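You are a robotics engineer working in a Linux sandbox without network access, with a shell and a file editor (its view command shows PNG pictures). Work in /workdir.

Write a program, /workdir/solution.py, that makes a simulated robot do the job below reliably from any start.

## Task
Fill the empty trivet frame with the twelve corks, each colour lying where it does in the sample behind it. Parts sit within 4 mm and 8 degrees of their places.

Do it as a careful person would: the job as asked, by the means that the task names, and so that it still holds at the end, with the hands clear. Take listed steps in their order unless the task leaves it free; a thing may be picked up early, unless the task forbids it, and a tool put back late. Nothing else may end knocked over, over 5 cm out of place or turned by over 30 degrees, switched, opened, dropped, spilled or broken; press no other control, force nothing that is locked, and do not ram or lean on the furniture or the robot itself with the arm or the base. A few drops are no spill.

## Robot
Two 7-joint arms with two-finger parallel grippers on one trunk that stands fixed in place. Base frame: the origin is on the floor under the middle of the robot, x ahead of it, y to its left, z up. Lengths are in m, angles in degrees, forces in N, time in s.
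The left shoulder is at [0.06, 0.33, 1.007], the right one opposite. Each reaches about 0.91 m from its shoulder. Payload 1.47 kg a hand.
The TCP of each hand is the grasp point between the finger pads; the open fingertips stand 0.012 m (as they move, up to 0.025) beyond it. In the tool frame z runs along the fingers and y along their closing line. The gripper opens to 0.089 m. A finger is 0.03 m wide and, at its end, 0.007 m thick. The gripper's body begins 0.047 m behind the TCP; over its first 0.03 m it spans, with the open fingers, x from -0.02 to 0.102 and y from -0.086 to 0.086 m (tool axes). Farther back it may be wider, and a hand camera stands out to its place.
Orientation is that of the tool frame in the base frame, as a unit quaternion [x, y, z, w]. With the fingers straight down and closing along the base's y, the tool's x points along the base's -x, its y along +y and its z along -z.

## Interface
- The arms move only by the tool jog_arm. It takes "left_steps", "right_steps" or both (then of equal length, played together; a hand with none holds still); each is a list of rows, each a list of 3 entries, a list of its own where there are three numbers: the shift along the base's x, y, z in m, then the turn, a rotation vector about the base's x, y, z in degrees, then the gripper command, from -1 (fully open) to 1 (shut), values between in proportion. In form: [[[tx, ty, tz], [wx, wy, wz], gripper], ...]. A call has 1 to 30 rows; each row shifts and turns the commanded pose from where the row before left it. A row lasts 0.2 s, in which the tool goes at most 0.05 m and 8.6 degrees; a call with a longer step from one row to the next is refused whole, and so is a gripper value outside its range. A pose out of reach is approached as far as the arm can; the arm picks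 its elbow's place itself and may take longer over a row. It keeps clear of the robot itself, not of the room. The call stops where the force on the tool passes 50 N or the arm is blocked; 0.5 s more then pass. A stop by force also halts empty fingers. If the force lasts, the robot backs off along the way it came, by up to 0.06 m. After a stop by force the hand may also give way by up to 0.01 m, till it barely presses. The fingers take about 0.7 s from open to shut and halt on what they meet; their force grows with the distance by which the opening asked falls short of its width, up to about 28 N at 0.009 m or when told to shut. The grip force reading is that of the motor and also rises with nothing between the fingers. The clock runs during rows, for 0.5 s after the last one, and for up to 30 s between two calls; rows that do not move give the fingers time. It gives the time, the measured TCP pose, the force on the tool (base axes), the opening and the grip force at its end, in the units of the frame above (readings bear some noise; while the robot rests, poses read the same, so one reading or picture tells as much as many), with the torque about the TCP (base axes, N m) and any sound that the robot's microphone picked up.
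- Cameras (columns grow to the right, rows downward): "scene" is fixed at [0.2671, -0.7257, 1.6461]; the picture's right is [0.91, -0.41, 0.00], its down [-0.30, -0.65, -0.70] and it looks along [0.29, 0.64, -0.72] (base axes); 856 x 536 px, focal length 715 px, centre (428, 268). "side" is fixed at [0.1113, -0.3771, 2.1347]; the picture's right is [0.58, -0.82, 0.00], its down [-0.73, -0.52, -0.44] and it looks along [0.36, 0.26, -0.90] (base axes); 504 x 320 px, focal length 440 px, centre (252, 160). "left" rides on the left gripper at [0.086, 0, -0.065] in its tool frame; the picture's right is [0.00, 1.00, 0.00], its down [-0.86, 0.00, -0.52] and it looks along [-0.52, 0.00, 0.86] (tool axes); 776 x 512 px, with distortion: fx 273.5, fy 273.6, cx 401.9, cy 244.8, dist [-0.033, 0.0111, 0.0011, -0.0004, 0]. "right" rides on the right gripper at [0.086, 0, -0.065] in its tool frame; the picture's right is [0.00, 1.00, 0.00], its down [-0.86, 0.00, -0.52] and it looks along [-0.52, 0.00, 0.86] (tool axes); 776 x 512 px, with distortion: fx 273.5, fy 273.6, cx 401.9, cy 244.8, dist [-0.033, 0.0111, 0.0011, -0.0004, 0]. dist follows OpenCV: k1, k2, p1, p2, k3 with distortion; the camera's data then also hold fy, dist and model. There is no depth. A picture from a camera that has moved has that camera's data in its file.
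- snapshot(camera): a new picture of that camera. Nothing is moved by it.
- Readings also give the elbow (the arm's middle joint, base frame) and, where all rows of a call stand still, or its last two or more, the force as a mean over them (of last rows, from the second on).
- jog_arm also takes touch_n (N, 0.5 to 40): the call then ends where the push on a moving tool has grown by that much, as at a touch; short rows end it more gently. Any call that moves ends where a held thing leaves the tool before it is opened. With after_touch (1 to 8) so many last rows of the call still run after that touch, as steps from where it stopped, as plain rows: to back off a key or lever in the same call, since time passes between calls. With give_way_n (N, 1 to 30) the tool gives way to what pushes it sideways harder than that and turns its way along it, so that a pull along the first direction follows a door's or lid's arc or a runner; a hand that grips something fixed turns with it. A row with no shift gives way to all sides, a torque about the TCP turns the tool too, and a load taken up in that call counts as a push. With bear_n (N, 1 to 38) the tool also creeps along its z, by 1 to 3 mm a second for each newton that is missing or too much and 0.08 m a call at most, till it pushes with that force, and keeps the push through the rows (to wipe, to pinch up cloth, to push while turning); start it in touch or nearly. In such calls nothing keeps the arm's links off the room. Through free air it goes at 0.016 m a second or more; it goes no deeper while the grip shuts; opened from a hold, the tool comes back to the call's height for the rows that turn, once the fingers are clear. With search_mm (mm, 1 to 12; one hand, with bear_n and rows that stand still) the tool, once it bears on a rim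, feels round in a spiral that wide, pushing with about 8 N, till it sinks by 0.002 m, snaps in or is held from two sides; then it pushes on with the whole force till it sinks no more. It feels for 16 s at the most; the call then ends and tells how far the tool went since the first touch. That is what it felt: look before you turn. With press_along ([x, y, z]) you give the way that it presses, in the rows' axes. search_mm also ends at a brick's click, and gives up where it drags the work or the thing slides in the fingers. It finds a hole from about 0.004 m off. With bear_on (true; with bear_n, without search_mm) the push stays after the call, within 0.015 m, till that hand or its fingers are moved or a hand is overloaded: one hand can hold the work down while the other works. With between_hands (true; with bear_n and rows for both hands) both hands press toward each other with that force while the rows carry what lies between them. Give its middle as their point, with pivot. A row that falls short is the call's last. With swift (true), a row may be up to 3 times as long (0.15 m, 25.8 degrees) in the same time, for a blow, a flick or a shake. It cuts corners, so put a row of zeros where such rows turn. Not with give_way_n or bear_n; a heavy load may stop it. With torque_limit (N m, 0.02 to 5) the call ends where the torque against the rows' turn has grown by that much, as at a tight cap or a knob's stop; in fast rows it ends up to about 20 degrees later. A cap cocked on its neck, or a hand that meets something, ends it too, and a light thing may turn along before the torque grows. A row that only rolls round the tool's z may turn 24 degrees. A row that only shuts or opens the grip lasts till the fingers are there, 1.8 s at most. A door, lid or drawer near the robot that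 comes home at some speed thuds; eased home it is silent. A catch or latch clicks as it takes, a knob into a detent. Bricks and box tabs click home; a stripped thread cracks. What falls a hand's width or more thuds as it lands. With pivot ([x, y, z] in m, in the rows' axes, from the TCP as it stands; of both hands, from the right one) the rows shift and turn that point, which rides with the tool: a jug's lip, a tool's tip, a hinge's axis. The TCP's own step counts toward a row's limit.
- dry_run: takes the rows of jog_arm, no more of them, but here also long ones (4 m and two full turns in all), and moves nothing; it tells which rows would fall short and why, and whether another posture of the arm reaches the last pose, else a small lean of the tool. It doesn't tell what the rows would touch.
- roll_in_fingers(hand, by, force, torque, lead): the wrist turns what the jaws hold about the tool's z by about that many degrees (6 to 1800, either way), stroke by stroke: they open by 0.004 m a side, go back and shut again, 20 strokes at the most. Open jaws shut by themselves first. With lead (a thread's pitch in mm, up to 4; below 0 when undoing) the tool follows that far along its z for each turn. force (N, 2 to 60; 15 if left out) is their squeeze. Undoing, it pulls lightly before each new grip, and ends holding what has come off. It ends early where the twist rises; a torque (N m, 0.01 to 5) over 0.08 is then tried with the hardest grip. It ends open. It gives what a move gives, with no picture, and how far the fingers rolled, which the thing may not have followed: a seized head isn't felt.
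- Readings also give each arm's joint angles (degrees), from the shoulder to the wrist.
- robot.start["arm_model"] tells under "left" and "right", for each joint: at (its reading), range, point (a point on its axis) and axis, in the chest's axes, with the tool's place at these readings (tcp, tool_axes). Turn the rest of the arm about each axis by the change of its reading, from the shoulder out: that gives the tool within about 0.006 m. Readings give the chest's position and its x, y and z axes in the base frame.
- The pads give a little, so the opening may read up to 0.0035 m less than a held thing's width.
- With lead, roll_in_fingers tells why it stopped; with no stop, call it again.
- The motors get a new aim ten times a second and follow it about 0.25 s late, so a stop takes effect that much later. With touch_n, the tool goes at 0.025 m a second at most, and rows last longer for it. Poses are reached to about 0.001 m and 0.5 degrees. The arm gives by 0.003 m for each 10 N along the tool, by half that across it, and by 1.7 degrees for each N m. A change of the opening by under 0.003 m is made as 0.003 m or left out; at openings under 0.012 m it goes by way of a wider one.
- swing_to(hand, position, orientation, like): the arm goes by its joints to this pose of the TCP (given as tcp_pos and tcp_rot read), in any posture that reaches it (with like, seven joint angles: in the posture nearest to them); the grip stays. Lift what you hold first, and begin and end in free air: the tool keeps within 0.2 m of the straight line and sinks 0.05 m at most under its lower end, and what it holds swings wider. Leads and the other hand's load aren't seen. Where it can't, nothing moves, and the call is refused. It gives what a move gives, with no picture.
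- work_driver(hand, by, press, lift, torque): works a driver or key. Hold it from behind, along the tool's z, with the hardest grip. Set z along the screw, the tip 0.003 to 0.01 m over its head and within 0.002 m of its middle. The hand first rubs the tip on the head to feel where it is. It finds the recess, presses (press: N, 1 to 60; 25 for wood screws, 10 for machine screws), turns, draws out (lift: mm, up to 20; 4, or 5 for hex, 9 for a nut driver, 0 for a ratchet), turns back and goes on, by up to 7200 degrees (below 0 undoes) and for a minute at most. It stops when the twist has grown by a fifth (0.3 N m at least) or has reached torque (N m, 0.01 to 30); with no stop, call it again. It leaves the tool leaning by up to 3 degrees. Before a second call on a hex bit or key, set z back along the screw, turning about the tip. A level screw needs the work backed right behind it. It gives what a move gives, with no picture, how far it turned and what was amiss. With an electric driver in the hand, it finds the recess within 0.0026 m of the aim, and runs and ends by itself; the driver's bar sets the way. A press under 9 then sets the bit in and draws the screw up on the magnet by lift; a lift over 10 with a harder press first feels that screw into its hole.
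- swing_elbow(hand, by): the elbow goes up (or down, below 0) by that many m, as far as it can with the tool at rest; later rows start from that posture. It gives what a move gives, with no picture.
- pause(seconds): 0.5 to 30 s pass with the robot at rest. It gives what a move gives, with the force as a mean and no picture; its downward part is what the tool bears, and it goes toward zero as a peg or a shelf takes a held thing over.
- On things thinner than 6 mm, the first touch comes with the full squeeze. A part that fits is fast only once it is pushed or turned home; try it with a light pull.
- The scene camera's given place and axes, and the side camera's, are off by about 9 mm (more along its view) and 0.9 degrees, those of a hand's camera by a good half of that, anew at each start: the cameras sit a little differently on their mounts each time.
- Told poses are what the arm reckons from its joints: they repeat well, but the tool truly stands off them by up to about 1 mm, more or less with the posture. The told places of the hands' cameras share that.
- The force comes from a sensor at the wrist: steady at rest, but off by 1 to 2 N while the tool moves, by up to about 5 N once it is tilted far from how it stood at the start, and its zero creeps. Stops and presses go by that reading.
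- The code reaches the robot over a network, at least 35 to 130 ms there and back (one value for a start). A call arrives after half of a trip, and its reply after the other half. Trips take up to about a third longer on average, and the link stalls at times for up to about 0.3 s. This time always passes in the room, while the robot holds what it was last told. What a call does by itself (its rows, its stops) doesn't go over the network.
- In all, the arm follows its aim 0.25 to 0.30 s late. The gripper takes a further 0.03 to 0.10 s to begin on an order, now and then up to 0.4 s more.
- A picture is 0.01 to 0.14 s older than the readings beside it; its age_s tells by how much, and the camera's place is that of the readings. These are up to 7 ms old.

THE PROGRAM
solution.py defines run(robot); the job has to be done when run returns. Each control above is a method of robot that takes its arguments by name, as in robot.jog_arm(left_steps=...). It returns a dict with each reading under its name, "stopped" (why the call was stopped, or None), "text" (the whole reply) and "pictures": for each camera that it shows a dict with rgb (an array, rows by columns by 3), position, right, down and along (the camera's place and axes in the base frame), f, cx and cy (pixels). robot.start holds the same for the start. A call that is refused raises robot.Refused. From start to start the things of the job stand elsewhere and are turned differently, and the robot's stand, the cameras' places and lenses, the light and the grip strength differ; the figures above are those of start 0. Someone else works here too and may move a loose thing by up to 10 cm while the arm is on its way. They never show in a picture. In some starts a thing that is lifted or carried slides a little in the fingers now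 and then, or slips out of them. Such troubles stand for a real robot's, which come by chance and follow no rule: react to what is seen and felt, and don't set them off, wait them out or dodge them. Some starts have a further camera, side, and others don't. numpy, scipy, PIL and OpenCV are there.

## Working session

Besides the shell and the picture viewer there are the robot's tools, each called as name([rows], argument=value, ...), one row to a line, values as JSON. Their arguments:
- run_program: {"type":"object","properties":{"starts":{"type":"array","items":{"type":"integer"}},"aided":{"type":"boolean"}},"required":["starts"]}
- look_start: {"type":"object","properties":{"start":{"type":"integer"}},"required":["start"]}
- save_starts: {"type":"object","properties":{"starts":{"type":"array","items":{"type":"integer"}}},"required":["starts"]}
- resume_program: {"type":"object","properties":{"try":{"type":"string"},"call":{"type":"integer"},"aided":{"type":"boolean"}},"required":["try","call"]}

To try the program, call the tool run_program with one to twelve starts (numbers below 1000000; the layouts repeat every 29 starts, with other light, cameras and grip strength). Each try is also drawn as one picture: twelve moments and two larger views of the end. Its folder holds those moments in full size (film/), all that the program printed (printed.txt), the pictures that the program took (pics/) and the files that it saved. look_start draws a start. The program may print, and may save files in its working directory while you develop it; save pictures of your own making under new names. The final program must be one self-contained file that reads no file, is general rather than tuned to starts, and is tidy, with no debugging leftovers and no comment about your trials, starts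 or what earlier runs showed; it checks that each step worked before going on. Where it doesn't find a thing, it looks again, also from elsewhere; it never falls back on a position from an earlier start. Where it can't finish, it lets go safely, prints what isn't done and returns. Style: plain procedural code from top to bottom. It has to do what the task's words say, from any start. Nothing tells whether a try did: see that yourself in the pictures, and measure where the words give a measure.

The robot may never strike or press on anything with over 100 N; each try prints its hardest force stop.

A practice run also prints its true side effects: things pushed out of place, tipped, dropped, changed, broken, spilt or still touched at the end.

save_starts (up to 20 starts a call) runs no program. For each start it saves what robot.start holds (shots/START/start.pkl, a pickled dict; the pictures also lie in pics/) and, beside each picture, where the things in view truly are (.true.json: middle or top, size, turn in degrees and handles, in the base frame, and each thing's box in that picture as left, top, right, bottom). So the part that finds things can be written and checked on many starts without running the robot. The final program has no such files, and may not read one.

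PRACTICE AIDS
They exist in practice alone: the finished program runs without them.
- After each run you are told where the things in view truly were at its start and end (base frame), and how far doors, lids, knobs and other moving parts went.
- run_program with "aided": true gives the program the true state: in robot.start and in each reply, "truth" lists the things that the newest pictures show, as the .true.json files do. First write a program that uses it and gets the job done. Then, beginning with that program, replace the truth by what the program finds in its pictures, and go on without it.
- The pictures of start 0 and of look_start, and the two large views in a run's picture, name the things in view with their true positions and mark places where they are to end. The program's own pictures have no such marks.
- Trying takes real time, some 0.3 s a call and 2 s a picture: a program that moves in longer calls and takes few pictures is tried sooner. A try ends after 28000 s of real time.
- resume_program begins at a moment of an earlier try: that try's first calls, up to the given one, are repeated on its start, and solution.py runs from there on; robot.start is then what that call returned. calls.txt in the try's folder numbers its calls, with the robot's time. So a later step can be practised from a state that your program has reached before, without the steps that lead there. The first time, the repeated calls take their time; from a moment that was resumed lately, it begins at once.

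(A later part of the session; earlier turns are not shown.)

```bash
cd /workdir; wc -l dev/main.py; sed -n 1,330p dev/main.py
```

```text
972 dev/main.py
"""Fill the trivet frame with twelve corks in the colour pattern of the sample behind it.

Each hand takes corks by their flat ends, so that its fingers stay above the frame's dividers.
A pose of a thing is (x, y, z, yaw, pitch), in metres and degrees; a cork lies along its x axis.
"""
from collections import Counter

import cv2
import numpy as np
from scipy.ndimage import map_coordinates
from scipy.optimize import linear_sum_assignment
from scipy.spatial.transform import Rotation

# The robot; places on the hand are in the tool frame.
SIDE = {"left": 1, "right": -1}
UP = np.array([0.0, 0.0, 1.0])
DOWN = np.diag([-1.0, 1.0, -1.0])
OPEN = 0.089
SLACK = 0.018  # how much wider than a cork the fingers open to take it
SQUEEZE = 0.013  # how much narrower than a cork they are told to shut
CAMERA_AT = np.array([0.086, 0.0, -0.065])
CAMERA_AXES = np.array([[0, 1, 0], [-0.8563, 0, -0.5165], [-0.5165, 0, 0.8563]])
CAMERA_NOSE = np.array([[0.102, -0.035, -0.047], [0.102, 0.035, -0.047]])
REST_JOINTS = [-15, -15, 0, 130, 0, 65, -105]

# The things. The frame's origin is the middle of its rim's top, with x away from the robot.
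TABLE = 0.76
COLOURS = ["pale", "dark", "wine"]
RADIUS, LENGTH = 0.011, 0.048
OUTLINE = 0.985  # a cork's rounded edges make it look this much smaller
TABLE_TINT = np.array([1, 0.95, 1])
RIM_HEIGHT = 0.022
RIM_OUTER, RIM_INNER = np.array([0.0648, 0.0907]), np.array([0.0506, 0.07665])
WOOD_DEPTH = 0.01065
SAMPLE_TILT, SAMPLE_RISE = 52.0, 0.053

# Slots as (x, y, yaw), in an order that leaves room for the fingers at the corks' ends.
SLOTS = [(0.039, 0.0, 90), (0.013, 0.0, 90),
         (0.026, 0.039, 0), (0.026, 0.065, 0), (-0.013, 0.052, 90), (-0.039, 0.052, 90),
         (0.026, -0.039, 0), (0.026, -0.065, 0), (-0.013, -0.052, 90), (-0.039, -0.052, 90),
         (-0.026, -0.013, 0), (-0.026, 0.013, 0)]

# Mixes of red, green and blue in which each kind of thing outshines its background.
CONTRAST = {"pale": [1, 0, -1], "dark": [-0.2, -0.2, -0.2], "wine": [1, -1, 0],
            "wood": [1, 0, -1], "finger": [-0.15, -0.15, -0.15]}

TRIES = 5  # fresh attempts in a row that may fail without filling a slot

readings = {}
gaps = {}
mounts = {}
sources = {}
world = {}
import pickle, time  #DBG
LOG, LOGF, TRUTH = [], open("log.txt", "w"), {}  #DBG
np.set_printoptions(precision=4, suppress=True, linewidth=250)  #DBG
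def note(*a): print("%6.1f" % readings.get("time", 0), *a, file=LOGF, flush=True)  #DBG
def true(name, near): return min(([*t["centre"], t["yaw"] + 90, t.get("tilt")] for t in TRUTH.get("t") or [] if t["name"].endswith(name)), key=lambda t: np.linalg.norm(t[:3] - near[:3]), default=None)  #DBG


class Setback(Exception):
    """A step did not go as planned."""


# ---------------------------------------------------------------- geometry

def turn(axis, degrees):
    return Rotation.from_euler(axis, degrees, degrees=True).as_matrix()


def axes_of(pose):
    return Rotation.from_euler("ZY", [pose[3], -pose[4]], degrees=True).as_matrix()


def slot_pose(frame, slot):
    """Pose of a cork that is seated in this slot of the frame or of the sample."""
    x, y, yaw = SLOTS[slot]
    pitch = frame[4] if yaw == 0 else 0
    return np.r_[frame[:3] + axes_of(frame) @ [x, y, 0], frame[3] + yaw, pitch]


def empty_slots():
    return [slot for slot in range(len(SLOTS)) if slot not in world["filled"]]


def seated_corks():
    return [slot_pose(world["frame"], slot) for slot in world["filled"]]


def rectangle(half, count):
    """Points along the outline of a level rectangle around the origin."""
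    corners = np.array([[1, 1, 0], [-1, 1, 0], [-1, -1, 0], [1, -1, 0]]) * [*half, 0]
    return np.linspace(corners, np.roll(corners, 1, 0), count, endpoint=False).reshape(-1, 3)


def over_frame(points, margin=0.0):
    local = (points - world["frame"][:3]) @ axes_of(world["frame"])
    return (abs(local[..., :2]) < RIM_OUTER + margin).all(-1)


def fingertip(gap):
    """How far the fingertips stand beyond the TCP at this opening."""
    return np.interp(gap, [0, 0.022, 0.048, 0.06, OPEN], [0.0238, 0.0248, 0.0225, 0.0207, 0.012])


def grip_point(width=LENGTH):
    """Where the middle of a cork sits in a hand that holds it by its ends, or by its sides."""
    return np.array([0, 0, fingertip(width) - (0 if width == LENGTH else 0.007)])


def sight_point(distance, below):
    """A point at this distance from the hand's camera, this far below the middle of its picture."""
    return CAMERA_AT + distance * (CAMERA_AXES[2] + below * CAMERA_AXES[1])


def headroom(position, tool, openings, corks):
    """How far the fingertips at these openings stay above the table, the frame and these corks."""
    tips = [(x, s * (gap / 2 + y), fingertip(gap) - 0.002 * (abs(x) > 0.013))
            for x in (-0.015, -0.012, -0.006, 0, 0.006, 0.012, 0.015)
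            for y in (0.001, 0.004, 0.007) for s in (-1, 1) for gap in openings]
    tips = position + np.array(tips) @ tool.T
    ground = world["frame"][2] - RIM_HEIGHT * ~over_frame(tips, 0.001)
    for cork in corks:
        along, across, _ = ((tips - cork[:3]) @ turn("z", cork[3])).T
        top = cork[2] + along * np.tan(np.radians(cork[4])) + np.sqrt(np.maximum(RADIUS**2 - across**2, 0))
        ground = np.where((abs(along) < LENGTH / 2) & (abs(across) < RADIUS), np.maximum(ground, top), ground)
    return (tips[:, 2] - ground).min()


def within_reach(hand, position, tool):
    """Whether the wrist stays within the arm's length of the shoulder."""
    wrist = position - 0.247 * tool[:, 2] - [0.06, 0.33 * SIDE[hand], 1.007]
    along = wrist @ tool[:, 2]
    return np.hypot(along, np.linalg.norm(wrist - along * tool[:, 2]) - 0.076) < 0.64


def clears_sample(position, tool):
    if "sample" not in world:
        return True
    nose = (position + CAMERA_NOSE @ tool.T - world["sample"][:3]) @ axes_of(world["sample"])
    return ((abs(nose[:, 1]) > 0.13) | (nose[:, 2] > 0.035)).all()


def plan_hand(hand, pose, point, lean=0):
    """Put a point of the hand at the pose, with the fingers closing along the pose's x axis.

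    The hand leans about that axis (raising its camera) and, less gladly, tilts it, as far as
    reach and the sample ask. Gives the TCP's position, the tool's axes and a cost, or None.
    """
    side = SIDE[hand]
    if side * pose[1] < -0.28:
        return None
    heading = side * ((side * (pose[3] + 90) - 45) % 180 + 45)
    pitch = pose[4] * np.sign(np.sin(np.radians(heading - pose[3])))
    level = turn("z", heading) @ DOWN
    for cost, more, tilt in sorted((more + 4 * abs(tilt), more, tilt)
                                   for more in range(0, 38 - lean, 2) for tilt in range(-24, 25)):
        tool = level @ Rotation.from_euler("XY", [tilt + pitch, lean + more], degrees=True).as_matrix()
        position = pose[:3] - tool @ point
        if (within_reach(hand, position, tool) and within_reach(hand, position + 0.035 * UP, tool)
                and clears_sample(position, tool)):
            return position, tool, cost
    return None


def reach_for(hand, pose, point, lean=0):
    plan = plan_hand(hand, pose, point, lean)
    if plan is None:
        raise Setback(f"the {hand} hand cannot get to {np.round(pose[:2], 2)}")
    return plan[:2]


# ---------------------------------------------------------------- pictures

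def make_view(picture):
    """A smoothed, colour-balanced picture with its camera and a mask of its usable pixels."""
    rgb = cv2.GaussianBlur(picture["rgb"].astype(np.float32), (0, 0), 0.7)
    sparse = rgb[::4, ::4].reshape(-1, 3)
    red, _, blue = sparse.T
    grey = sparse[(blue > 50) & (red < 245) & (abs(red - blue) < 0.25 * red)]
    if len(grey):
        gains = np.float32(TABLE_TINT / np.median(grey / grey[:, ::2].mean(1, keepdims=True), axis=0))
        rgb = np.minimum(rgb * gains, 255 * gains.min())
    axes = np.array([picture[k] for k in ("right", "down", "along")])
    return dict(picture, rgb=rgb, eye=np.array(picture["position"]), axes=axes,
                free=np.pad(np.ones(np.subtract(rgb.shape[:2], 8), np.float32), 4))


def mounted(view, mount):
    """A hand's view with its camera shifted and turned on the hand by the six numbers of mount."""
    axes = CAMERA_AXES @ view["tool"].T
    return dict(view, eye=view["tcp"] + view["tool"] @ CAMERA_AT + mount[:3] @ axes,
                axes=Rotation.from_rotvec(mount[3:]).as_matrix() @ axes)


def project(view, points):
    x, y, depth = np.moveaxis((points - view["eye"]) @ view["axes"].T, -1, 0)
    x, y = x / np.maximum(depth, 1e-3), y / np.maximum(depth, 1e-3)
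    k1, k2, p1, p2, k3 = view.get("dist", [0] * 5)
    r = x * x + y * y
    gain = 1 + r * (k1 + r * (k2 + r * k3))
    u = (x * gain + 2 * p1 * x * y + p2 * (r + 2 * x * x)) * view["f"] + view["cx"]
    v = (y * gain + 2 * p2 * x * y + p1 * (r + 2 * y * y)) * view.get("fy", view["f"]) + view["cy"]
    return np.stack([u, v], -1)


def lookup(image, pixels, order=1):
    return map_coordinates(image, [pixels[..., 1], pixels[..., 0]], order=order)


def paint(mask, view, points, value):
    """Set the mask to the value within the outline of these points."""
    cv2.fillConvexPoly(mask, cv2.convexHull(project(view, points).reshape(-1, 2).astype(np.int32)), value)


def mask_hand(view, holding):
    """Mark the pixels that the hand and a held cork hide."""
    half, tip = view["gap"] / 2, fingertip(view["gap"])
    solids = [[(x, s * (half + y), z) for x in (-0.018, 0.018)
               for y, z in ((-0.002, tip), (0.01, tip), (-0.002, -0.045), (0.026, -0.02), (0.04, -0.045))]
              for s in (-1, 1)]
    solids.append([(x, y, -0.036) for x in (-0.02, 0.01) for y in (-0.07, 0.07)])
    if holding:
        solids.append([(x, y, tip + z) for x in (-0.011, 0.011) for y in (-half, half) for z in (-0.008, 0.012)])
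    for solid in solids:
        paint(view["free"], view, view["tcp"] + np.array(solid) @ view["tool"].T, 0)


def tints(rgb):
    """Warmth and redness of colours, nearly the same in light and shade."""
    total = rgb.sum(-1) + 30
    return (rgb[..., 0] - rgb[..., 2]) / total, (rgb[..., 0] - rgb[..., 1]) / total


def corkiness(view):
    """For each pixel, from 0 to 1, how surely it is warm enough in colour for a cork."""
    return np.clip(tints(view["rgb"])[0] / 0.07, 0, 1) * view["free"]


def colour_names(rgb, expected=""):
    """For each colour the name of the corks that have it, or an empty name.

    A pale cork is brighter and yellower than a dark one. In deep shade it comes close to a
    dark one, so it gets the benefit of the doubt where it is expected.
    """
    warmth, redness = tints(rgb)
    hue = redness / np.maximum(warmth, 0.01)
    brightness = rgb.sum(-1)
    pale = np.log(brightness / 330 + 0.01) / 10 - hue > (-0.64 if expected == "pale" else -0.56)
    return np.select([brightness > 640, warmth < 0.04, hue > 0.98, pale], ["pale", "", "wine", "pale"], "dark")


def cork_colour(view, pose, expected=""):
    """Name of the colour that the view shows at a cork's pose; empty if it is hidden or no cork's."""
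    axis, _, top = axes_of(pose).T
    facing = top + (view["eye"] - pose[:3]) / np.linalg.norm(view["eye"] - pose[:3])
    aside = np.cross(axis, facing) / np.linalg.norm(np.cross(axis, facing))
    along, around = np.meshgrid(np.linspace(-0.016, 0.016, 9), np.linspace(-0.5, 0.5, 5))
    out = np.cos(around)[..., None] * np.cross(aside, axis) + np.sin(around)[..., None] * aside
    pixels = project(view, pose[:3] + along[..., None] * axis + RADIUS * out)
    free = lookup(view["free"], pixels) > 0.99
    STAT.append(None)  #DBG
    if free.mean() < 0.4:
        return ""
    colour = np.median([lookup(view["rgb"][..., k], pixels[free]) for k in range(3)], axis=1)
    w, r = tints(colour); STAT[-1] = "%.2f/%.2f/%.1f" % (w, r / (w + 1e-9), np.log(colour.sum() / 330 + 1e-9) - 10 * (r / (w + 1e-9) - 0.56))  #DBG
    return str(colour_names(colour, expected))
STAT = []  #DBG


# ---------------------------------------------------------------- fitting outlines

def straight(start, end, outward, count):
    """An edge as rows of (point, direction along it, direction out of the thing)."""
    points = np.linspace(start, end, count)
    return np.stack(np.broadcast_arrays(points, np.subtract(end, start), outward), 1)


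def placed(edges, position, axes):
    edges = np.array(edges) @ axes.T
    edges[..., 0, :] += position
    return edges


def rim_edges(view, pose):
    """The four outer borders of the frame's wood in the view."""
    axes = axes_of(pose)
    eye = (view["eye"] - pose[:3]) @ axes
    edges = []
    for k, s in ((0, 1), (0, -1), (1, 1), (1, -1)):
        outward = np.eye(3)[k] * s
        middle, along = outward * RIM_OUTER[k], np.eye(3)[1 - k] * (RIM_OUTER[1 - k] - 0.004)
        if (eye - middle) @ outward > 0:
            middle, outward = middle - WOOD_DEPTH * UP, -UP
        edges.append(straight(middle - along, middle + along, outward, 48))
    return placed(edges, pose[:3], axes)


def finger_edges(view):
    """The borders of both fingertips that the hand's own camera sees."""
    half = view["gap"] / 2 + 0.0002
    tip = np.interp(view["gap"], [LENGTH, 0.064, OPEN], [0.0211, 0.0182, 0.0102])
    lines = [[(-0.01, half, tip + 0.0003), (0.01, half, tip + 0.0003), (0, -1, 0)],
             [(-0.0148, half, tip - 0.028), (-0.0148, half, tip - 0.007), (0, -1, 0)],
             [(0.016, half + 0.0068, tip - 0.012), (0.016, half + 0.0068, tip - 0.003), (0, 1, 0)],
             [(0.015, half + 0.0027, tip), (0.015, half + 0.0047, tip), (0, 0, 1)]]
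    edges = [straight(*(np.array(line) * [1, s, 1]), 10) for s in (-1, 1) for line in lines]
    return placed(edges, view["tcp"], view["tool"])


def cork_edges(view, pose):
    """A side, an end, the other side and the other end of a cork's outline in the view."""
    axis = axes_of(pose)[:, 0]
    eye = view["eye"] - pose[:3]
    near = eye - (eye @ axis) * axis
    graze = np.arccos(RADIUS / np.linalg.norm(near))
    near /= np.linalg.norm(near)
    aside = np.cross(axis, near)
    spread = np.linspace(-0.75, 0.75, 14)[:, None]
    edges = []
    for s in (-1, 1):
        out = near * np.cos(graze) + s * aside * np.sin(graze)
        # The middle of a side is left out, as the tray's rails and the lettering run along it.
        edges.append(np.concatenate([straight(RADIUS * out + 0.015 * end, RADIUS * out + 0.0215 * end, out, 7)
                                     for end in (axis, -axis)]))
        arc = np.pi + spread * (np.pi - graze) if s * eye @ axis > LENGTH / 2 else spread * graze
        out = near * np.cos(arc) + aside * np.sin(arc)
        edges.append(np.stack([s * axis * LENGTH / 2 + RADIUS * out, np.cross(axis, out), s * axis + out], 1))
    return placed(edges, pose[:3], OUTLINE * np.eye(3))
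```

```bash
cd /workdir; sed -n 330,660p dev/main.py
```

```text
def find_edges(view, kind, edges, reach):
    """Where the picture changes most steeply across each model edge: pixels, normals, and if clearly."""
    image = view["rgb"] @ np.float32(CONTRAST[kind])
    pixels = project(view, edges[..., 0, :])
    along, out = (project(view, edges[..., 0, :] + 1e-4 * edges[..., k, :]) - pixels for k in (1, 2))
    along /= np.linalg.norm(along, axis=-1, keepdims=True) + 1e-12
    normal = along[..., ::-1] * [-1, 1]
    normal *= np.sign((normal * out).sum(-1, keepdims=True))
    steps = np.arange(-reach - 1.5, reach + 1.6, 0.5)
    line = pixels[..., None, :] + steps[:, None] * normal[..., None, :]
    profile = sum(lookup(image, line + k * along[..., None, :]) for k in (-1.5, 0, 1.5)) / 3
    fall = profile[..., :-4] - profile[..., 4:]
    best = fall[..., 1:-1].argmax(-1)[..., None] + 1
    before, peak, after = (np.take_along_axis(fall, best + k, -1) for k in (-1, 0, 1))
    fraction = np.clip(0.5 * (before - after) / np.minimum(before - 2 * peak + after, -1e-6), -1, 1)
    pixels = pixels + normal * (steps[best + 2] + 0.5 * fraction)
    return pixels, normal, (peak[..., 0] > 6) & ((kind == "finger") | (lookup(view["free"], pixels) > 0.99))


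def fit_edges(outlines, guess, spread, reaches):
    """Adjust parameters, each known to within its spread, until model edges lie on picture edges.

    outlines(parameters) lists (view, kind of thing, model edges). Gives the parameters and, for
    each outline, the share of each edge that the picture bears out.
    """
    def misses(x):
        return [((project(view, edges[..., 0, :]) - pixels) * normal).sum(-1)
                for (view, _, edges), (pixels, normal, _) in zip(outlines(x), found)]

    def flat(rows):
        return np.concatenate([row.ravel() for row in rows])

    spread = np.array(spread)
    offset = np.zeros(len(spread))
    for reach in reaches:
        x = guess + offset * spread
        found = [find_edges(*outline, reach) for outline in outlines(x)]
        clear, miss = flat(f[2] for f in found), flat(misses(x))
        slope = np.array([flat(misses(x + 1e-3 * s)) - miss for s in np.diag(spread)]).T / 1e-3
        step = np.zeros(len(spread))
        for width in np.geomspace(reach, reach / 5, 6):
            trusted = slope.T * clear / (1 + ((miss + slope @ step) / width) ** 2)
            step = -np.linalg.solve(trusted @ slope + np.eye(len(step)), trusted @ miss + offset)
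        offset += step
    x = guess + offset * spread
    return x, [(f[2] & (abs(miss) < 1.6)).mean(1) for f, miss in zip(found, misses(x))]


def fit_rim(view, guess, reaches):
    """The frame's pose near the guess, and how many of its sides the view bears out."""
    pose, (shares,) = fit_edges(lambda x: [(view, "wood", rim_edges(view, x))],
                                guess, [0.01, 0.01, 0.002, 3, 0], reaches)
    note("frame", pose, np.round(shares, 2), "true", true("trivet frame", pose))  #DBG
    return pose, (shares > 0.3).sum()


# ---------------------------------------------------------------- finding things

def scan(view, score, points, guess, reach, step, turns):
    """Score the pixels of a template's points at level shifts and turns of the guess."""
    steps = np.arange(-reach, reach + step / 2, step)
    poses = guess + np.stack(np.meshgrid(turns, steps, steps, indexing="ij"), -1) @ np.eye(5)[[3, 0, 1]]
    scores = [score(project(view, level[:, :, None, :3] + points @ axes_of(level[0, 0]).T)) for level in poses]
    return poses.reshape(-1, 5), np.ravel(scores)


def best_pose(view, score, points, guess, reach, swing):
    for reach, step, turns in ((reach, 0.005, np.arange(-swing, swing + 1, 5)), (0.008, 0.001, np.arange(-5, 6))):
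        poses, scores = scan(view, score, points, guess, reach, step, turns)
        guess = poses[scores.argmax()]
    return guess, scores.max()


def measure_frame(view, guess):
    """Set the frame's pose from a view, if that shows three of its sides close to the guess."""
    pose, sides = fit_rim(view, guess, (10, 6, 3, 3))
    if sides >= 3:
        world["frame"] = np.r_[pose[:2], guess[2], pose[3:]]
    return sides >= 3


def check_frame(view):
    """Measure the frame afresh in a view; it has to be about where it was."""
    before = world["frame"]
    if not measure_frame(view, before) or (abs(world["frame"] - before)[:4] > [0.005, 0.005, 0.005, 2]).any():
        raise Setback("the frame is not where it was")


def search_frame(view, guess, reach):
    """Look for a ring of wood, with none around it or in its empty slots, and measure it as the frame."""
    warmth, redness = tints(view["rgb"])
    wood = ((warmth > 0.07) & (redness < 0.15)) * view["free"]
    rings = np.concatenate([rectangle(RIM_OUTER + grown, 6) for grown in (-0.01, -0.004, 0.005, 0.012)])
    felt = np.reshape([(*SLOTS[slot][:2], -0.01) for slot in empty_slots()], (-1, 3))
    weights = np.r_[np.repeat([2, -2], len(rings) // 2) / len(rings), [-0.05] * len(felt)]
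    pose, score = best_pose(view, lambda pixels: lookup(wood, pixels, 0) @ weights,
                            np.r_[rings, felt], guess, reach, 45)
    note("search_frame", pose, round(score, 2))  #DBG
    return score > 0.45 and measure_frame(view, pose)


def search_sample(view):
    """Pose of the sample: where each slot is of one colour, and unlike the others. None if unclear."""
    features = np.log((view["rgb"].sum(-1) + 30) / 330), 5 * tints(view["rgb"])[1]
    corky = corkiness(view)
    patch = np.array([(x, y, 0.009) for x in (-0.018, 0, 0.018) for y in (-0.006, 0.006)])
    points = np.concatenate([patch @ turn("z", yaw).T + [x, y, 0] for x, y, yaw in SLOTS])

    def score(pixels):
        total = 2 * (lookup(corky, pixels, 0).mean(-1) - 1)
        for feature in features:
            values = lookup(feature, pixels, 0).reshape(*pixels.shape[:2], len(SLOTS), -1)
            means = values.mean(-1, keepdims=True)
            total += abs(means - means.mean(-2, keepdims=True)).mean((-2, -1)) - abs(values - means).mean((-2, -1))
        return total

    guess = world["frame"] * [1, 1, 1, 0, 0] + [0.15, 0, SAMPLE_RISE, 0, SAMPLE_TILT]
    pose, quality = best_pose(view, score, points, guess, 0.18, 40)
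    note("sample", pose, round(quality, 2), "true", true("sample trivet", pose))  #DBG
    return pose if quality > 0.25 else None


def cork_template(margin):
    """Points within a cork's outline as seen from above, and as many that lie around it by a margin."""
    half = np.array([LENGTH / 2, RADIUS])
    return np.r_[rectangle(half - margin / 2.5, 8), rectangle(half / 3, 2), rectangle(half + margin, 10)]


def is_new(pose, corks):
    return all(np.linalg.norm(pose[:2] - other[:2]) > 0.018 for _, other in corks)


def find_corks(view, around, reach, expected=""):
    """The corks that lie on a tray or on the table within reach of a point, as (colour, pose)."""
    corky = corkiness(view)
    points = cork_template(0.008)
    weights = np.repeat([2, -2], len(points) // 2) / len(points)
    level = world["frame"][2] - RIM_HEIGHT + RADIUS + 0.003
    poses, scores = scan(view, lambda pixels: lookup(corky, pixels, 0) @ weights, points,
                         np.r_[around[:2], level, 0, 0], reach, 0.004, np.arange(-90, 90, 15))
    scores[over_frame(poses[:, :3])] = 0
    corks = []
    while scores.max() > 0.35:
        guess = poses[scores.argmax()]
        sc = scores.max()  #DBG
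        scores[np.linalg.norm(poses[:, :2] - guess[:2], axis=1) < 0.019] = 0
        colour = cork_colour(view, guess, expected)
        if not colour:
            continue
        radius = RADIUS * view["f"] / np.linalg.norm(guess[:3] - view["eye"])
        pose, (shares,) = fit_edges(lambda x: [(view, colour, cork_edges(view, x))],
                                    guess, [0.01, 0.01, 0.0015, 10, 0], (0.9 * radius, 0.5 * radius, 6, 3, 3))
        if shares.mean() > 0.55 or sc > 0.8: note("  cork?", colour, STAT[-1], pose, round(sc, 2), np.round(shares, 2), "true", true("cork", pose))  #DBG
        is_whole = shares.mean() > 0.65 and min(shares[1], shares[3]) > 0.3
        if is_whole and is_new(pose, corks) and abs(pose[2] - level) < 0.012:
            corks.append((colour, pose))
    return corks


def find_stray(view, colour):
    """Rough pose of a cork of this colour that lies on the frame and is not known to be seated, or None."""
    frame = world["frame"]
    known = np.zeros_like(view["free"])
    if colour != "wine":
        paint(known, view, frame[:3] + rectangle(RIM_OUTER + 0.003, 1) @ axes_of(frame).T, 1)
        paint(known, view, frame[:3] + rectangle(RIM_INNER - 0.002, 1) @ axes_of(frame).T, 0)
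    for slot in world["filled"]:
        paint(known, view, cork_edges(view, slot_pose(frame, slot))[..., 0, :], int(world["pattern"][slot] == colour))
    unexplained = np.where(colour_names(view["rgb"]) == colour, 1 - known, -0.5) * view["free"]
    surroundings = np.ones_like(known)
    paint(surroundings, view, frame[:3] + rectangle(RIM_OUTER + 0.008, 1) @ axes_of(frame).T + RADIUS * UP, 0)
    unexplained = np.where(surroundings, np.minimum(unexplained, 0), unexplained)

    def score(pixels):
        within, around = np.split(lookup(unexplained, pixels, 0), 2, -1)
        return within.mean(-1) - np.maximum(around, 0).mean(-1)

    pose, quality = best_pose(view, score, cork_template(0.003), frame + [0, 0, 0.008, 0, 0], RIM_OUTER[1], 90)
    note("NOTE stray?", colour, pose, round(quality, 2), "true", true("cork", pose))  #DBG
    return pose if quality > 0.3 else None


# ---------------------------------------------------------------- moving

def hand_pose(hand):
    return np.array(readings[f"{hand}_tcp_pos"]), Rotation.from_quat(readings[f"{hand}_tcp_rot"]).as_matrix()


def finger_gap(hand):
    return readings[f"{hand}_finger_gap"]


def holds(hand, width=None):
    """Whether something, of this width if one is given, keeps the fingers from shutting as told."""
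    return finger_gap(hand) > gaps[hand] + 0.006 and (width is None or abs(finger_gap(hand) - width) < 0.0035)


def jog(robot, hand, way, step, gap=None, **limits):
    """Go through these (position, axes) in straight lines; gives the reason of a stop, or None."""
    gaps[hand] = gaps[hand] if gap is None else gap
    grip = 1 - 2 * gaps[hand] / OPEN
    rows = []
    for (start, before), (end, after) in zip([hand_pose(hand)] + way, way):
        twist = Rotation.from_matrix(after @ before.T).as_rotvec(degrees=True)
        count = int(max(np.linalg.norm(end - start) / step, np.linalg.norm(twist) / 8)) + 1
        rows += [[((end - start) / count).tolist(), (twist / count).tolist(), grip]] * count
    for first in range(0, len(rows), 30):
        readings.update(robot.jog_arm(**{f"{hand}_steps": rows[first:first + 30]}, **limits))
        if readings["stopped"]:
            break
    note("   jog", hand, np.round(end, 3), "err", np.round((hand_pose(hand)[0] - end) * 1e3, 1), "gap", readings[hand + "_finger_gap"], "F", readings[hand + "_contact_force"], "J", np.round(readings[hand + "_joint angles"]).astype(int), (readings["stopped"] or "").replace("the force on the tool changed by as much as was asked", "TOUCH")[:150], readings.get("sound") or "")  #DBG
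    return readings["stopped"]


def move(robot, hand, way, step=0.035, gap=None):
    """A move through free air, which has to arrive."""
    for rest_of_way in (way, way[-1:]):
        stopped = jog(robot, hand, rest_of_way, step, gap)
        if stopped:
            break
        if np.linalg.norm(hand_pose(hand)[0] - way[-1][0]) < 0.006:
            return
    raise Setback(f"the {hand} hand did not get where it was going ({stopped or 'fell short'})")


def feel(robot, hand, position, tool, step=0.002, force=2.5):
    """Go slowly to a pose, stopping at a touch of this force; gives the distance that was left."""
    jog(robot, hand, [(position, tool)], step, touch_n=force)
    return np.linalg.norm(hand_pose(hand)[0] - position)


def set_gap(robot, hand, gap):
    gaps[hand] = gap
    readings.update(robot.jog_arm(**{f"{hand}_steps": [[[0, 0, 0], [0, 0, 0], 1 - 2 * gap / OPEN]]}))
    note("   gap", gap, readings[hand + "_finger_gap"], readings[hand + "_gripper_force"], readings["stopped"] or "")  #DBG


def rest(robot, hand):
    """Take a hand away from the work and give its arm a posture with room in every joint."""
    (x, y, z), tool = hand_pose(hand)
    if z < TABLE + 0.2:
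        jog(robot, hand, [(np.array([x, y, max(z, TABLE + 0.11)]), tool),
                          (np.array([x - 0.08, y, TABLE + 0.22]), tool)], 0.035)
    position, tool = np.array([0.4, 0.48 * SIDE[hand], TABLE + 0.24]), turn("z", 90 * SIDE[hand]) @ DOWN
    try:
        readings.update(robot.swing_to(hand=hand, position=position.tolist(), like=REST_JOINTS,
                                       orientation=Rotation.from_matrix(tool).as_quat().tolist()))
    except robot.Refused:
        note("SWING REFUSED")  #DBG
        jog(robot, hand, [(position, tool)], 0.035)
    note("rest", hand, readings[hand + "_joint angles"], readings["stopped"])  #DBG
    if world.get("busy") == hand:
        del world["busy"]


def travel(robot, hand, position, tool, gap=None):
    """Go to a pose by a way above the things on the table, with the other hand out of the way."""
    if world.get("busy", hand) != hand:
        rest(robot, world["busy"])
    world["busy"] = hand
    here, axes = hand_pose(hand)
    way = []
    if np.linalg.norm(position[:2] - here[:2]) > 0.02 or tool[:, 1] @ axes[:, 1] < 0.95:
        way = [(np.r_[end[:2], max(end[2], TABLE + 0.085)], turned) for end, turned in ((here, axes), (position, tool))]
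    move(robot, hand, way + [(position, tool)] * 3, gap=gap)


def look(robot, hand):
    tcp, tool = hand_pose(hand)
    reply = robot.snapshot(camera=hand)
    TRUTH["t"] = reply.get("truth")  #DBG
    LOG.append(dict(name=str(len(LOG)), hand=hand, read={k: v for k, v in readings.items() if k not in ("pictures", "truth", "arm_model")}, truth=reply.get("truth"), mount=mounts.get(hand, np.zeros(6)), world=pickle.loads(pickle.dumps(world)), holding=holds(hand, LENGTH)))  #DBG
    pickle.dump(LOG, open("log.pkl", "wb")); note("look", len(LOG) - 1)  #DBG
    view = dict(make_view(reply["pictures"][hand]), tcp=tcp, tool=tool, gap=finger_gap(hand))
    view = mounted(view, mounts.get(hand, np.zeros(6)))
    mask_hand(view, holds(hand, LENGTH))
    return view


def look_at(robot, hand, target, distance, yaw, lean=22, gap=OPEN):
    """A view that has the target just above the fingers, which close along this yaw."""
    travel(robot, hand, *reach_for(hand, np.r_[target[:3], yaw, 0], sight_point(distance, -0.15), lean), gap)
    return look(robot, hand)


def nearer_hand(y):
    return "left" if y > 0 else "right"


# ---------------------------------------------------------------- surveying

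def locate_frame(robot):
    """Find the frame from high above the table."""
    height = world["frame"][2] if "frame" in world else TABLE + RIM_HEIGHT
    for x, y in ((0.6, 0), (0.6, 0.15), (0.6, -0.15), (0.5, 0.05), (0.68, -0.05)):
        view = look_at(robot, nearer_hand(y), [x, y, height], 0.35, 0)
        if search_frame(view, np.array([x, y, height, 0, 0]), 0.25):
            return
    raise Setback("the frame was not found")


def calibrate(robot, hand):
    """Work out how the hand's camera sits from views of the frame and of the fingertips."""
    views = [look_at(robot, hand, world["frame"][:3] - [0.02, 0, 0], 0.24, 0)]
    if not search_frame(views[0], world["frame"], 0.03):
        raise Setback("the frame is not where it was")
    views += [look_at(robot, hand, world["frame"][:3] - [0.02, 0, 0], 0.175, yaw, lean, LENGTH)
              for yaw, lean in ((0, 6), (90, 20))]

    def outlines(x, count, fingers):
        seen = [mounted(view, x[:6]) for view in views[:count]]
        return ([(view, "wood", rim_edges(view, x[6:])) for view in seen]
                + [(view, "finger", finger_edges(view)) for view in seen if fingers])

    spread = [0.004, 0.004, 0.007, 0.01, 0.01, 0.01, 0.02, 0.02, 0.002, 5, 0]
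    x = np.r_[np.zeros(6), world["frame"]]
    for count in (1, 2, 3):
        x, _ = fit_edges(lambda x: outlines(x, count, False), x, spread, (20, 14, 8, 4))
    x, shares = fit_edges(lambda x: outlines(x, 3, True), x, spread, (10, 6, 4, 3, 3))
    note("calibrated", hand, x[:3] * 1e3, np.degrees(x[3:6]), x[6:], [np.round(s[:4], 2) for s in shares[:3]], np.mean(shares[3:], 1), "true", true("trivet frame", x[6:]))  #DBG
    if min((sides > 0.3).sum() for sides in shares[:3]) < 3 or np.mean(shares[3:]) < 0.4:
        raise Setback(f"the {hand} camera's views of the frame do not agree")
    mounts[hand], world["frame"] = x[:6], x[6:]


def read_sample(robot):
    """Read the sample's colours until each is ahead of any other by two views."""
    votes = np.zeros((len(SLOTS), len(COLOURS)), int)
    hand = world["busy"]
```

```bash
cd /workdir; sed -n 660,1000p dev/main.py; cat dev/build.py; cat dev/inject.py
```

```text
    hand = world["busy"]
    for ahead, aside, distance in ((0.02, 0, 0.28), (0, 0.02, 0.25), (0.04, -0.04, 0.3), (0.04, 0.06, 0.3)):
        x, y, z = world["frame"][:3]
        target = x + ahead, world.get("sample", world["frame"])[1] + aside * SIDE[hand], z
        view = look_at(robot, hand, target, distance, 0, gap=0.02)
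        pose = search_sample(view)
        if pose is None:
            continue
        world["sample"] = pose
        colours = [cork_colour(view, slot_pose(pose, slot)) for slot in range(len(SLOTS))]
        votes += np.array(colours)[:, None] == np.array(COLOURS)
        note("pattern", votes.argmax(1), votes.max(1), STAT[-12:])  #DBG
        if np.diff(np.sort(votes))[:, -1].min() >= 2:
            world["pattern"] = [COLOURS[k] for k in votes.argmax(1)]
            return
    raise Setback("the sample could not be read")


def missing_colours():
    """Colours of the empty slots for which no loose cork is known."""
    wanted = Counter(world["pattern"][slot] for slot in empty_slots())
    return wanted - Counter(colour for colour, _ in world["loose"])


def survey(robot):
    """Look for loose corks on both sides of the frame, then all round it until none is missing."""
    world["loose"] = []
    side = SIDE[world["busy"]]
    for x, y in ((-0.05, 0.23), (-0.05, -0.23), (-0.1, -0.05), (-0.12, -0.36), (0.03, -0.16),
                 (0.03, 0.16), (-0.12, 0.36), (-0.1, 0.05)):
        if not missing_colours():
            break
        target = world["frame"][:3] + [x, side * y, 0]
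        seen = find_corks(look_at(robot, nearer_hand(side * y), target, 0.24, 0), target, 0.2)
        world["loose"] = seen + [(colour, pose) for colour, pose in world["loose"] if is_new(pose, seen)]
    note("survey", len(world["loose"]), "missing", dict(missing_colours()))  #DBG


def frame_views(robot):
    """Two views of the frame from above, crosswise to each other, each taken only when it is needed."""
    for yaw in (0, 90):
        view = look_at(robot, nearer_hand(world["frame"][1]), world["frame"], 0.22, yaw)
        check_frame(view)
        yield view


def inspect(robot):
    """Forget the filled slots in which no view from above shows the right colour."""
    doubted = set(world["filled"])
    for view in frame_views(robot):
        doubted = {slot for slot, colour in enumerate(world["pattern"])
                   if slot in doubted and cork_colour(view, slot_pose(world["frame"], slot), colour) != colour}
        note("inspect", doubted, STAT[-12:])  #DBG
        if not doubted:
            break
    world["filled"] -= doubted


# ---------------------------------------------------------------- handling corks

def effort(hand, pose):
    """How awkward it is for this hand to hold a cork at this pose; huge if it cannot."""
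    plan = plan_hand(hand, pose, grip_point())
    return plan[2] - 30 * SIDE[hand] * (pose[1] - world["frame"][1]) if plan else 1e4


def next_job():
    """Share the loose corks out among the empty slots; gives the first slot's (hand, cork, slot) or None."""
    empty = empty_slots()
    costs = np.array([np.add.outer([effort(hand, slot_pose(world["frame"], slot)) for slot in empty],
                                   [effort(hand, pose) for _, pose in world["loose"]]) for hand in SIDE])
    for k, (colour, _) in enumerate(world["loose"]):
        costs[:, [world["pattern"][slot] != colour for slot in empty], k] = 1e5
    for row, k in zip(*linear_sum_assignment(costs.min(0))):
        if costs[:, row, k].min() < 1e3:
            return list(SIDE)[costs[:, row, k].argmin()], k, empty[row]
    return None


def plan_grip(hand, cork, width):
    """The deepest grip of this width on a cork that clears what lies around it.

    Gives the TCP's position, the tool's axes and how much higher than usual the grip is.
    """
    others = seated_corks() + [pose for _, pose in world["loose"]]
    across = cork + [0, 0, 0, 90 * (width < LENGTH), 0]
    grips = []
    for offset in np.array([0, 1, -1, 2, -2]) * (0.004 if width == LENGTH else 0.012):
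        position, tool = reach_for(hand, across, grip_point(width) + [offset, 0, 0])
        short = max(0, 0.001 - headroom(position, tool, (width, width + SLACK), others))
        grips.append((position + short * UP, tool, short))
    return min(grips, key=lambda grip: round(grip[2] / 0.002))


def grasp(robot, hand, cork, width):
    """Shut the fingers on a cork's ends or sides and lift it; gives its middle in the tool frame, or None."""
    position, tool, _ = plan_grip(hand, cork, width)
    travel(robot, hand, position + 0.03 * UP, tool, width + SLACK)
    if feel(robot, hand, position, tool, 0.005) < (0.005 if width == LENGTH else 0.01):
        set_gap(robot, hand, width - SQUEEZE)
        if not holds(hand, width):
            set_gap(robot, hand, width + SLACK)
    position, tool = hand_pose(hand)
    move(robot, hand, [(position + 0.035 * UP, tool)], 0.015)
    return (cork[:3] - position) @ tool * [1, 0, 1] if holds(hand, width) else None


def lay_down(robot, hand):
    """Lay the held cork where this hand last found one."""
    width = LENGTH if finger_gap(hand) > 0.035 else 2 * RADIUS
    position, tool = reach_for(hand, sources[hand] + [0, 0, 0, 90 * (width < LENGTH), 0], grip_point(width))
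    travel(robot, hand, position + 0.035 * UP, tool)
    feel(robot, hand, position - 0.015 * UP, tool, 0.004)
    set_gap(robot, hand, width + 0.008)
    move(robot, hand, [(position + 0.035 * UP, tool)], 0.015)


def set_aside(robot, hand, cork, widths):
    """Move an awkwardly lying cork to a free place, by the first of these grips that holds it."""
    for width in widths:
        if hand in sources and grasp(robot, hand, cork, width) is not None:
            lay_down(robot, hand)
            return
    raise Setback("a cork lies where the fingers cannot take it")


def look_closely(robot, hand, colour, cork):
    """The exact pose of a loose cork, seen from where it is to be taken or else from straight above."""
    for height, lean in ((0.04, 0), (0.06, 32)):
        position, tool = reach_for(hand, cork + [0, 0, height - 0.035, 0, 0], grip_point(), lean)
        travel(robot, hand, position + 0.035 * UP, tool, LENGTH + SLACK)
        for name, pose in find_corks(look(robot, hand), cork, 0.012, colour):
            if name == colour:
                return pose
    raise Setback(f"a {colour} cork is not where it was")


def pick(robot, hand, index):
    """Take a loose cork by its ends; gives its middle in the tool frame."""
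    cork = look_closely(robot, hand, *world["loose"].pop(index))
    held = grasp(robot, hand, cork, LENGTH) if plan_grip(hand, cork, LENGTH)[2] < 0.005 else None
    if held is None:
        set_aside(robot, hand, cork, [2 * RADIUS])
        raise Setback("a cork could not be taken by its ends")
    sources[hand] = cork
    return held


def sight_slot(robot, hand, slot, held):
    """Carry a cork to where the hand sees most of the frame, turned as for its slot, and measure the frame."""
    frame, (x, _, yaw) = world["frame"], SLOTS[slot]
    position, tool = reach_for(hand, slot_pose(frame, slot), held)
    if yaw:
        # A cork is turned only above the frame, so that it cannot roll toward the table's edge.
        travel(robot, hand, *reach_for(hand, frame + [-0.02, 0.03 * SIDE[hand], 0.045, 0, 0], held))
        travel(robot, hand, position + 0.055 * UP, tool)
    else:
        near_rim = frame[:3] + axes_of(frame) @ [x, RIM_OUTER[1] * SIDE[hand], 0]
        travel(robot, hand, near_rim - tool @ sight_point(0.18, 0.02), tool)
    check_frame(look(robot, hand))


def place(robot, hand, slot, held):
    """Lower the held cork into its slot and let go."""
    sight_slot(robot, hand, slot, held)
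    position, tool = reach_for(hand, slot_pose(world["frame"], slot), held)
    # The way in runs square to the cork's axis, so that a tilted cork slides past the slot's ends.
    out = UP - tool[2, 1] * tool[:, 1]
    out /= out[2]
    travel(robot, hand, position + 0.035 * out, tool)
    if fit_rim(look(robot, hand), world["frame"], (4, 3))[1] < 2:
        raise Setback("the frame is not where it was")
    release = LENGTH + 0.006
    short = max(0, 0.001 - headroom(position, tool, (LENGTH, release), seated_corks()))
    if holds(hand, LENGTH) and feel(robot, hand, position + 0.017 * out, tool, 0.005) < 0.003:
        jog(robot, hand, [(position + 0.0155 * out, tool), (position + short * out, tool)], 0.0015, touch_n=2.5)
    note("LOWERED", slot, "to", round((hand_pose(hand)[0] - position)[2] * 1e3, 1), "planned", round(short * 1e3, 1), "lean/tilt", np.round(np.degrees(np.arcsin(tool[2, :2]))), "held", held * 1e3, "axial", round((hand_pose(hand)[0] - position) @ tool[:, 1] * 1e3, 1))  #DBG
    if not holds(hand, LENGTH):
        raise Setback("a cork slipped out of the fingers")
    if hand_pose(hand)[0][2] > position[2] + max(0.014, short + 0.003):
        raise Setback("something is in the way above a slot")
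    set_gap(robot, hand, release)
    move(robot, hand, [(position + 0.03 * out, tool)], 0.01)


def toe(tool):
    """The lowest place of the shut fingertips, in the tool frame."""
    return np.array([-0.012 * np.clip(tool[2, 0] / 0.2, -1, 1), -0.007 * np.clip(tool[2, 1] / 0.1, -1, 1), fingertip(0)])


def press(robot, hand, spot, force):
    """Press with shut fingers on top of a cork that should lie at this pose; gives how much higher it lies."""
    _, tool = reach_for(hand, spot, grip_point())
    top = spot[:3] + RADIUS * UP - tool @ toe(tool)
    travel(robot, hand, top + 0.022 * UP, tool, 0)
    feel(robot, hand, top - 0.005 * UP, tool, force=force)
    height = hand_pose(hand)[0][2] - top[2]
    move(robot, hand, [(top + 0.022 * UP, tool)], 0.01)
    return height


def nudge(robot, hand, cork, outward):
    """Sweep shut fingers inward just above a seated cork's place, to push a raised end toward its slot."""
    start = cork + np.r_[(LENGTH / 2 + 0.015) * outward + (RADIUS + 0.003) * UP, 0, 0]
    _, tool = reach_for(hand, start, grip_point())
    position = start[:3] - tool @ toe(tool) + (toe(tool)[1] * tool[:, 1] @ outward) * outward
    travel(robot, hand, position + 0.019 * UP, tool)
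    if feel(robot, hand, position, tool, 0.003) < 0.004:
        feel(robot, hand, position - 0.014 * outward, tool)
    back = hand_pose(hand)[0] + 0.002 * outward
    move(robot, hand, [(back, tool), (np.r_[back[:2], position[2] + 0.019], tool)], 0.01)


def seat(robot, hand, slot):
    """Feel for the cork in a slot, and nudge and press its ends while it lies high; says if it is seated."""
    cork = slot_pose(world["frame"], slot)
    height = press(robot, hand, cork, 2.5)
    note("PROBE", slot, round(height * 1e3, 1))  #DBG
    for side in (1, -1, 1, -1):
        if 0.0025 < height < 0.012:
            outward = side * axes_of(cork)[:, 0]
            nudge(robot, hand, cork, outward)
            press(robot, hand, cork + np.r_[0.015 * outward, 0, 0], 14)
            height = press(robot, hand, cork, 2.5)
            note("PROBE", slot, round(height * 1e3, 1))  #DBG
    return -0.0045 < height <= 0.0025


def slot_under(cork):
    """The empty slot in which a cork lies more or less, or None."""
    for slot in empty_slots():
        off = cork - slot_pose(world["frame"], slot)
        if np.linalg.norm(off[:2]) < 0.009 and abs(np.sin(np.radians(off[3]))) < 0.25:
            return slot
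    return None


def clear_stray(robot):
    """Look on the frame for a missing cork; seat it if it lies in a slot of its colour, else take it off."""
    strays = ((colour, find_stray(view, colour)) for view in frame_views(robot) for colour in missing_colours())
    colour, cork = next(((colour, cork) for colour, cork in strays if cork is not None), (None, None))
    if cork is None:
        return
    slot = slot_under(cork)
    cork = np.r_[cork[:2], world["frame"][2], cork[3:]] if slot is None else slot_pose(world["frame"], slot)
    hand = min(SIDE, key=lambda hand: effort(hand, cork) + 1e3 * (hand not in sources))
    if slot is not None and colour == world["pattern"][slot] and seat(robot, hand, slot):
        world["filled"].add(slot)
    else:
        set_aside(robot, hand, cork, [LENGTH, 2 * RADIUS])
        survey(robot)


def let_go(robot, hand):
    """Lay down a cork that the hand still holds, and take the hand away."""
    if holds(hand) and hand in sources:
        try:
            lay_down(robot, hand)
        except Setback:
            position, tool = hand_pose(hand)
            if holds(hand):
                feel(robot, hand, np.r_[position[:2], TABLE + 0.025], tool, 0.005)
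                set_gap(robot, hand, finger_gap(hand) + 0.008)
    rest(robot, hand)


# ---------------------------------------------------------------- the job

def work(robot):
    """Do what is left of the job, from a fresh look at everything."""
    locate_frame(robot)
    for hand in ("right", "left"):
        if hand not in mounts:
            calibrate(robot, hand)
    if "pattern" not in world:
        read_sample(robot)
    survey(robot)
    if missing_colours():
        clear_stray(robot)
    while job := next_job():
        hand, cork, slot = job
        note("JOB", hand, slot, world["loose"][cork])  #DBG
        place(robot, hand, slot, pick(robot, hand, cork))
        if not seat(robot, hand, slot):
            raise Setback("a cork did not go into its slot")
        world["filled"].add(slot)
    inspect(robot)
    if empty_slots():
        raise Setback("no cork of the right colour is in sight and in reach")


def run(robot):
    readings.update(robot.start)
    world.update(filled=set(), loose=[])
    for hand in SIDE:
        gaps[hand] = OPEN
        rest(robot, hand)
    most_filled, tries_left = 0, TRIES
    while tries_left:
        try:
            work(robot)
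            trouble = None
        except (Setback, robot.Refused) as setback:
            trouble = str(setback)
            note("SETBACK", trouble)  #DBG
        if "busy" in world:
            let_go(robot, world["busy"])
        if trouble is None:
            print("All twelve corks are seated as in the sample.")
            return
        tries_left = TRIES if len(world["filled"]) > most_filled else tries_left - 1
        most_filled = max(most_filled, len(world["filled"]))
    print(f"Not done: {len(empty_slots())} of the {len(SLOTS)} slots are not filled, because {trouble}.")
import sys
s=open('/workdir/dev/main.py').read()
if 'final' in sys.argv: s=''.join(l for l in s.splitlines(True) if '#DBG' not in l)
if 'inject' in sys.argv: s+=open('/workdir/dev/inject.py').read()%sys.argv[2]
open('/workdir/solution.py','w').write(s); compile(s,'s','exec'); print(len(s.splitlines()),'lines')


import random
_run, _jog, _place, _pick = run, jog, place, pick
FAULT = dict(plan=None, n=0)
SLIP, SHIFT, FAKE = %s
def place(robot, hand, slot, held):
    r = random.random()
    if r < SLIP and FAULT["n"] < 4:
        FAULT["n"] += 1; FAULT["plan"] = [random.choice([0, 0, 0, 1, 1, 2, 2, 3]), random.random()]
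    elif r < SLIP + SHIFT:
        FAULT["shift"] = random.choice([-1, 1]) * random.uniform(0.0015, 0.005)
        held = held + [0, FAULT["shift"], 0]; note("NOTE inject axial", slot, round(FAULT["shift"] * 1e3, 1))
    elif r < SLIP + SHIFT + FAKE:
        d = np.random.default_rng().uniform(-1, 1, 3); world["frame"] = world["frame"] + [-abs(d[0]) * 0.03, d[1] * 0.07, 0, d[2] * 10, 0]; note("NOTE inject frame", d)
    _place(robot, hand, slot, held)
def jog(robot, hand, way, step, gap=None, **limits):
    p = FAULT["plan"]
    if p and holds(hand, LENGTH):
        p[0] -= 1
        if p[0] < 0:
            FAULT["plan"] = None
            class Cut:
                def jog_arm(self, **k):
                    rows = k[hand + "_steps"]; moving = [r for r in rows if np.linalg.norm(r[0]) > 1e-6]
                    n = int(p[1] * len(moving))
                    rows = rows[:n] + [[r[0], r[1], 1 - 2 * 0.056 / OPEN] for r in rows[n:n + 2]] + [[[0, 0, 0], [0, 0, 0], 1 - 2 * 0.056 / OPEN]] * 2 + [[[0, 0, 0], [0, 0, 0], 1 - 2 * gaps[hand] / OPEN]] * 4
                    out = dict(robot.jog_arm(**{hand + "_steps": rows[:30]})); out["stopped"] = "injected slip"; return out
            out = _jog(Cut(), hand, way, step, gap, **limits); note("NOTE inject slip at", np.round((hand_pose(hand)[0] - world["frame"][:3]), 3)); return out
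    return _jog(robot, hand, way, step, gap, **limits)
```

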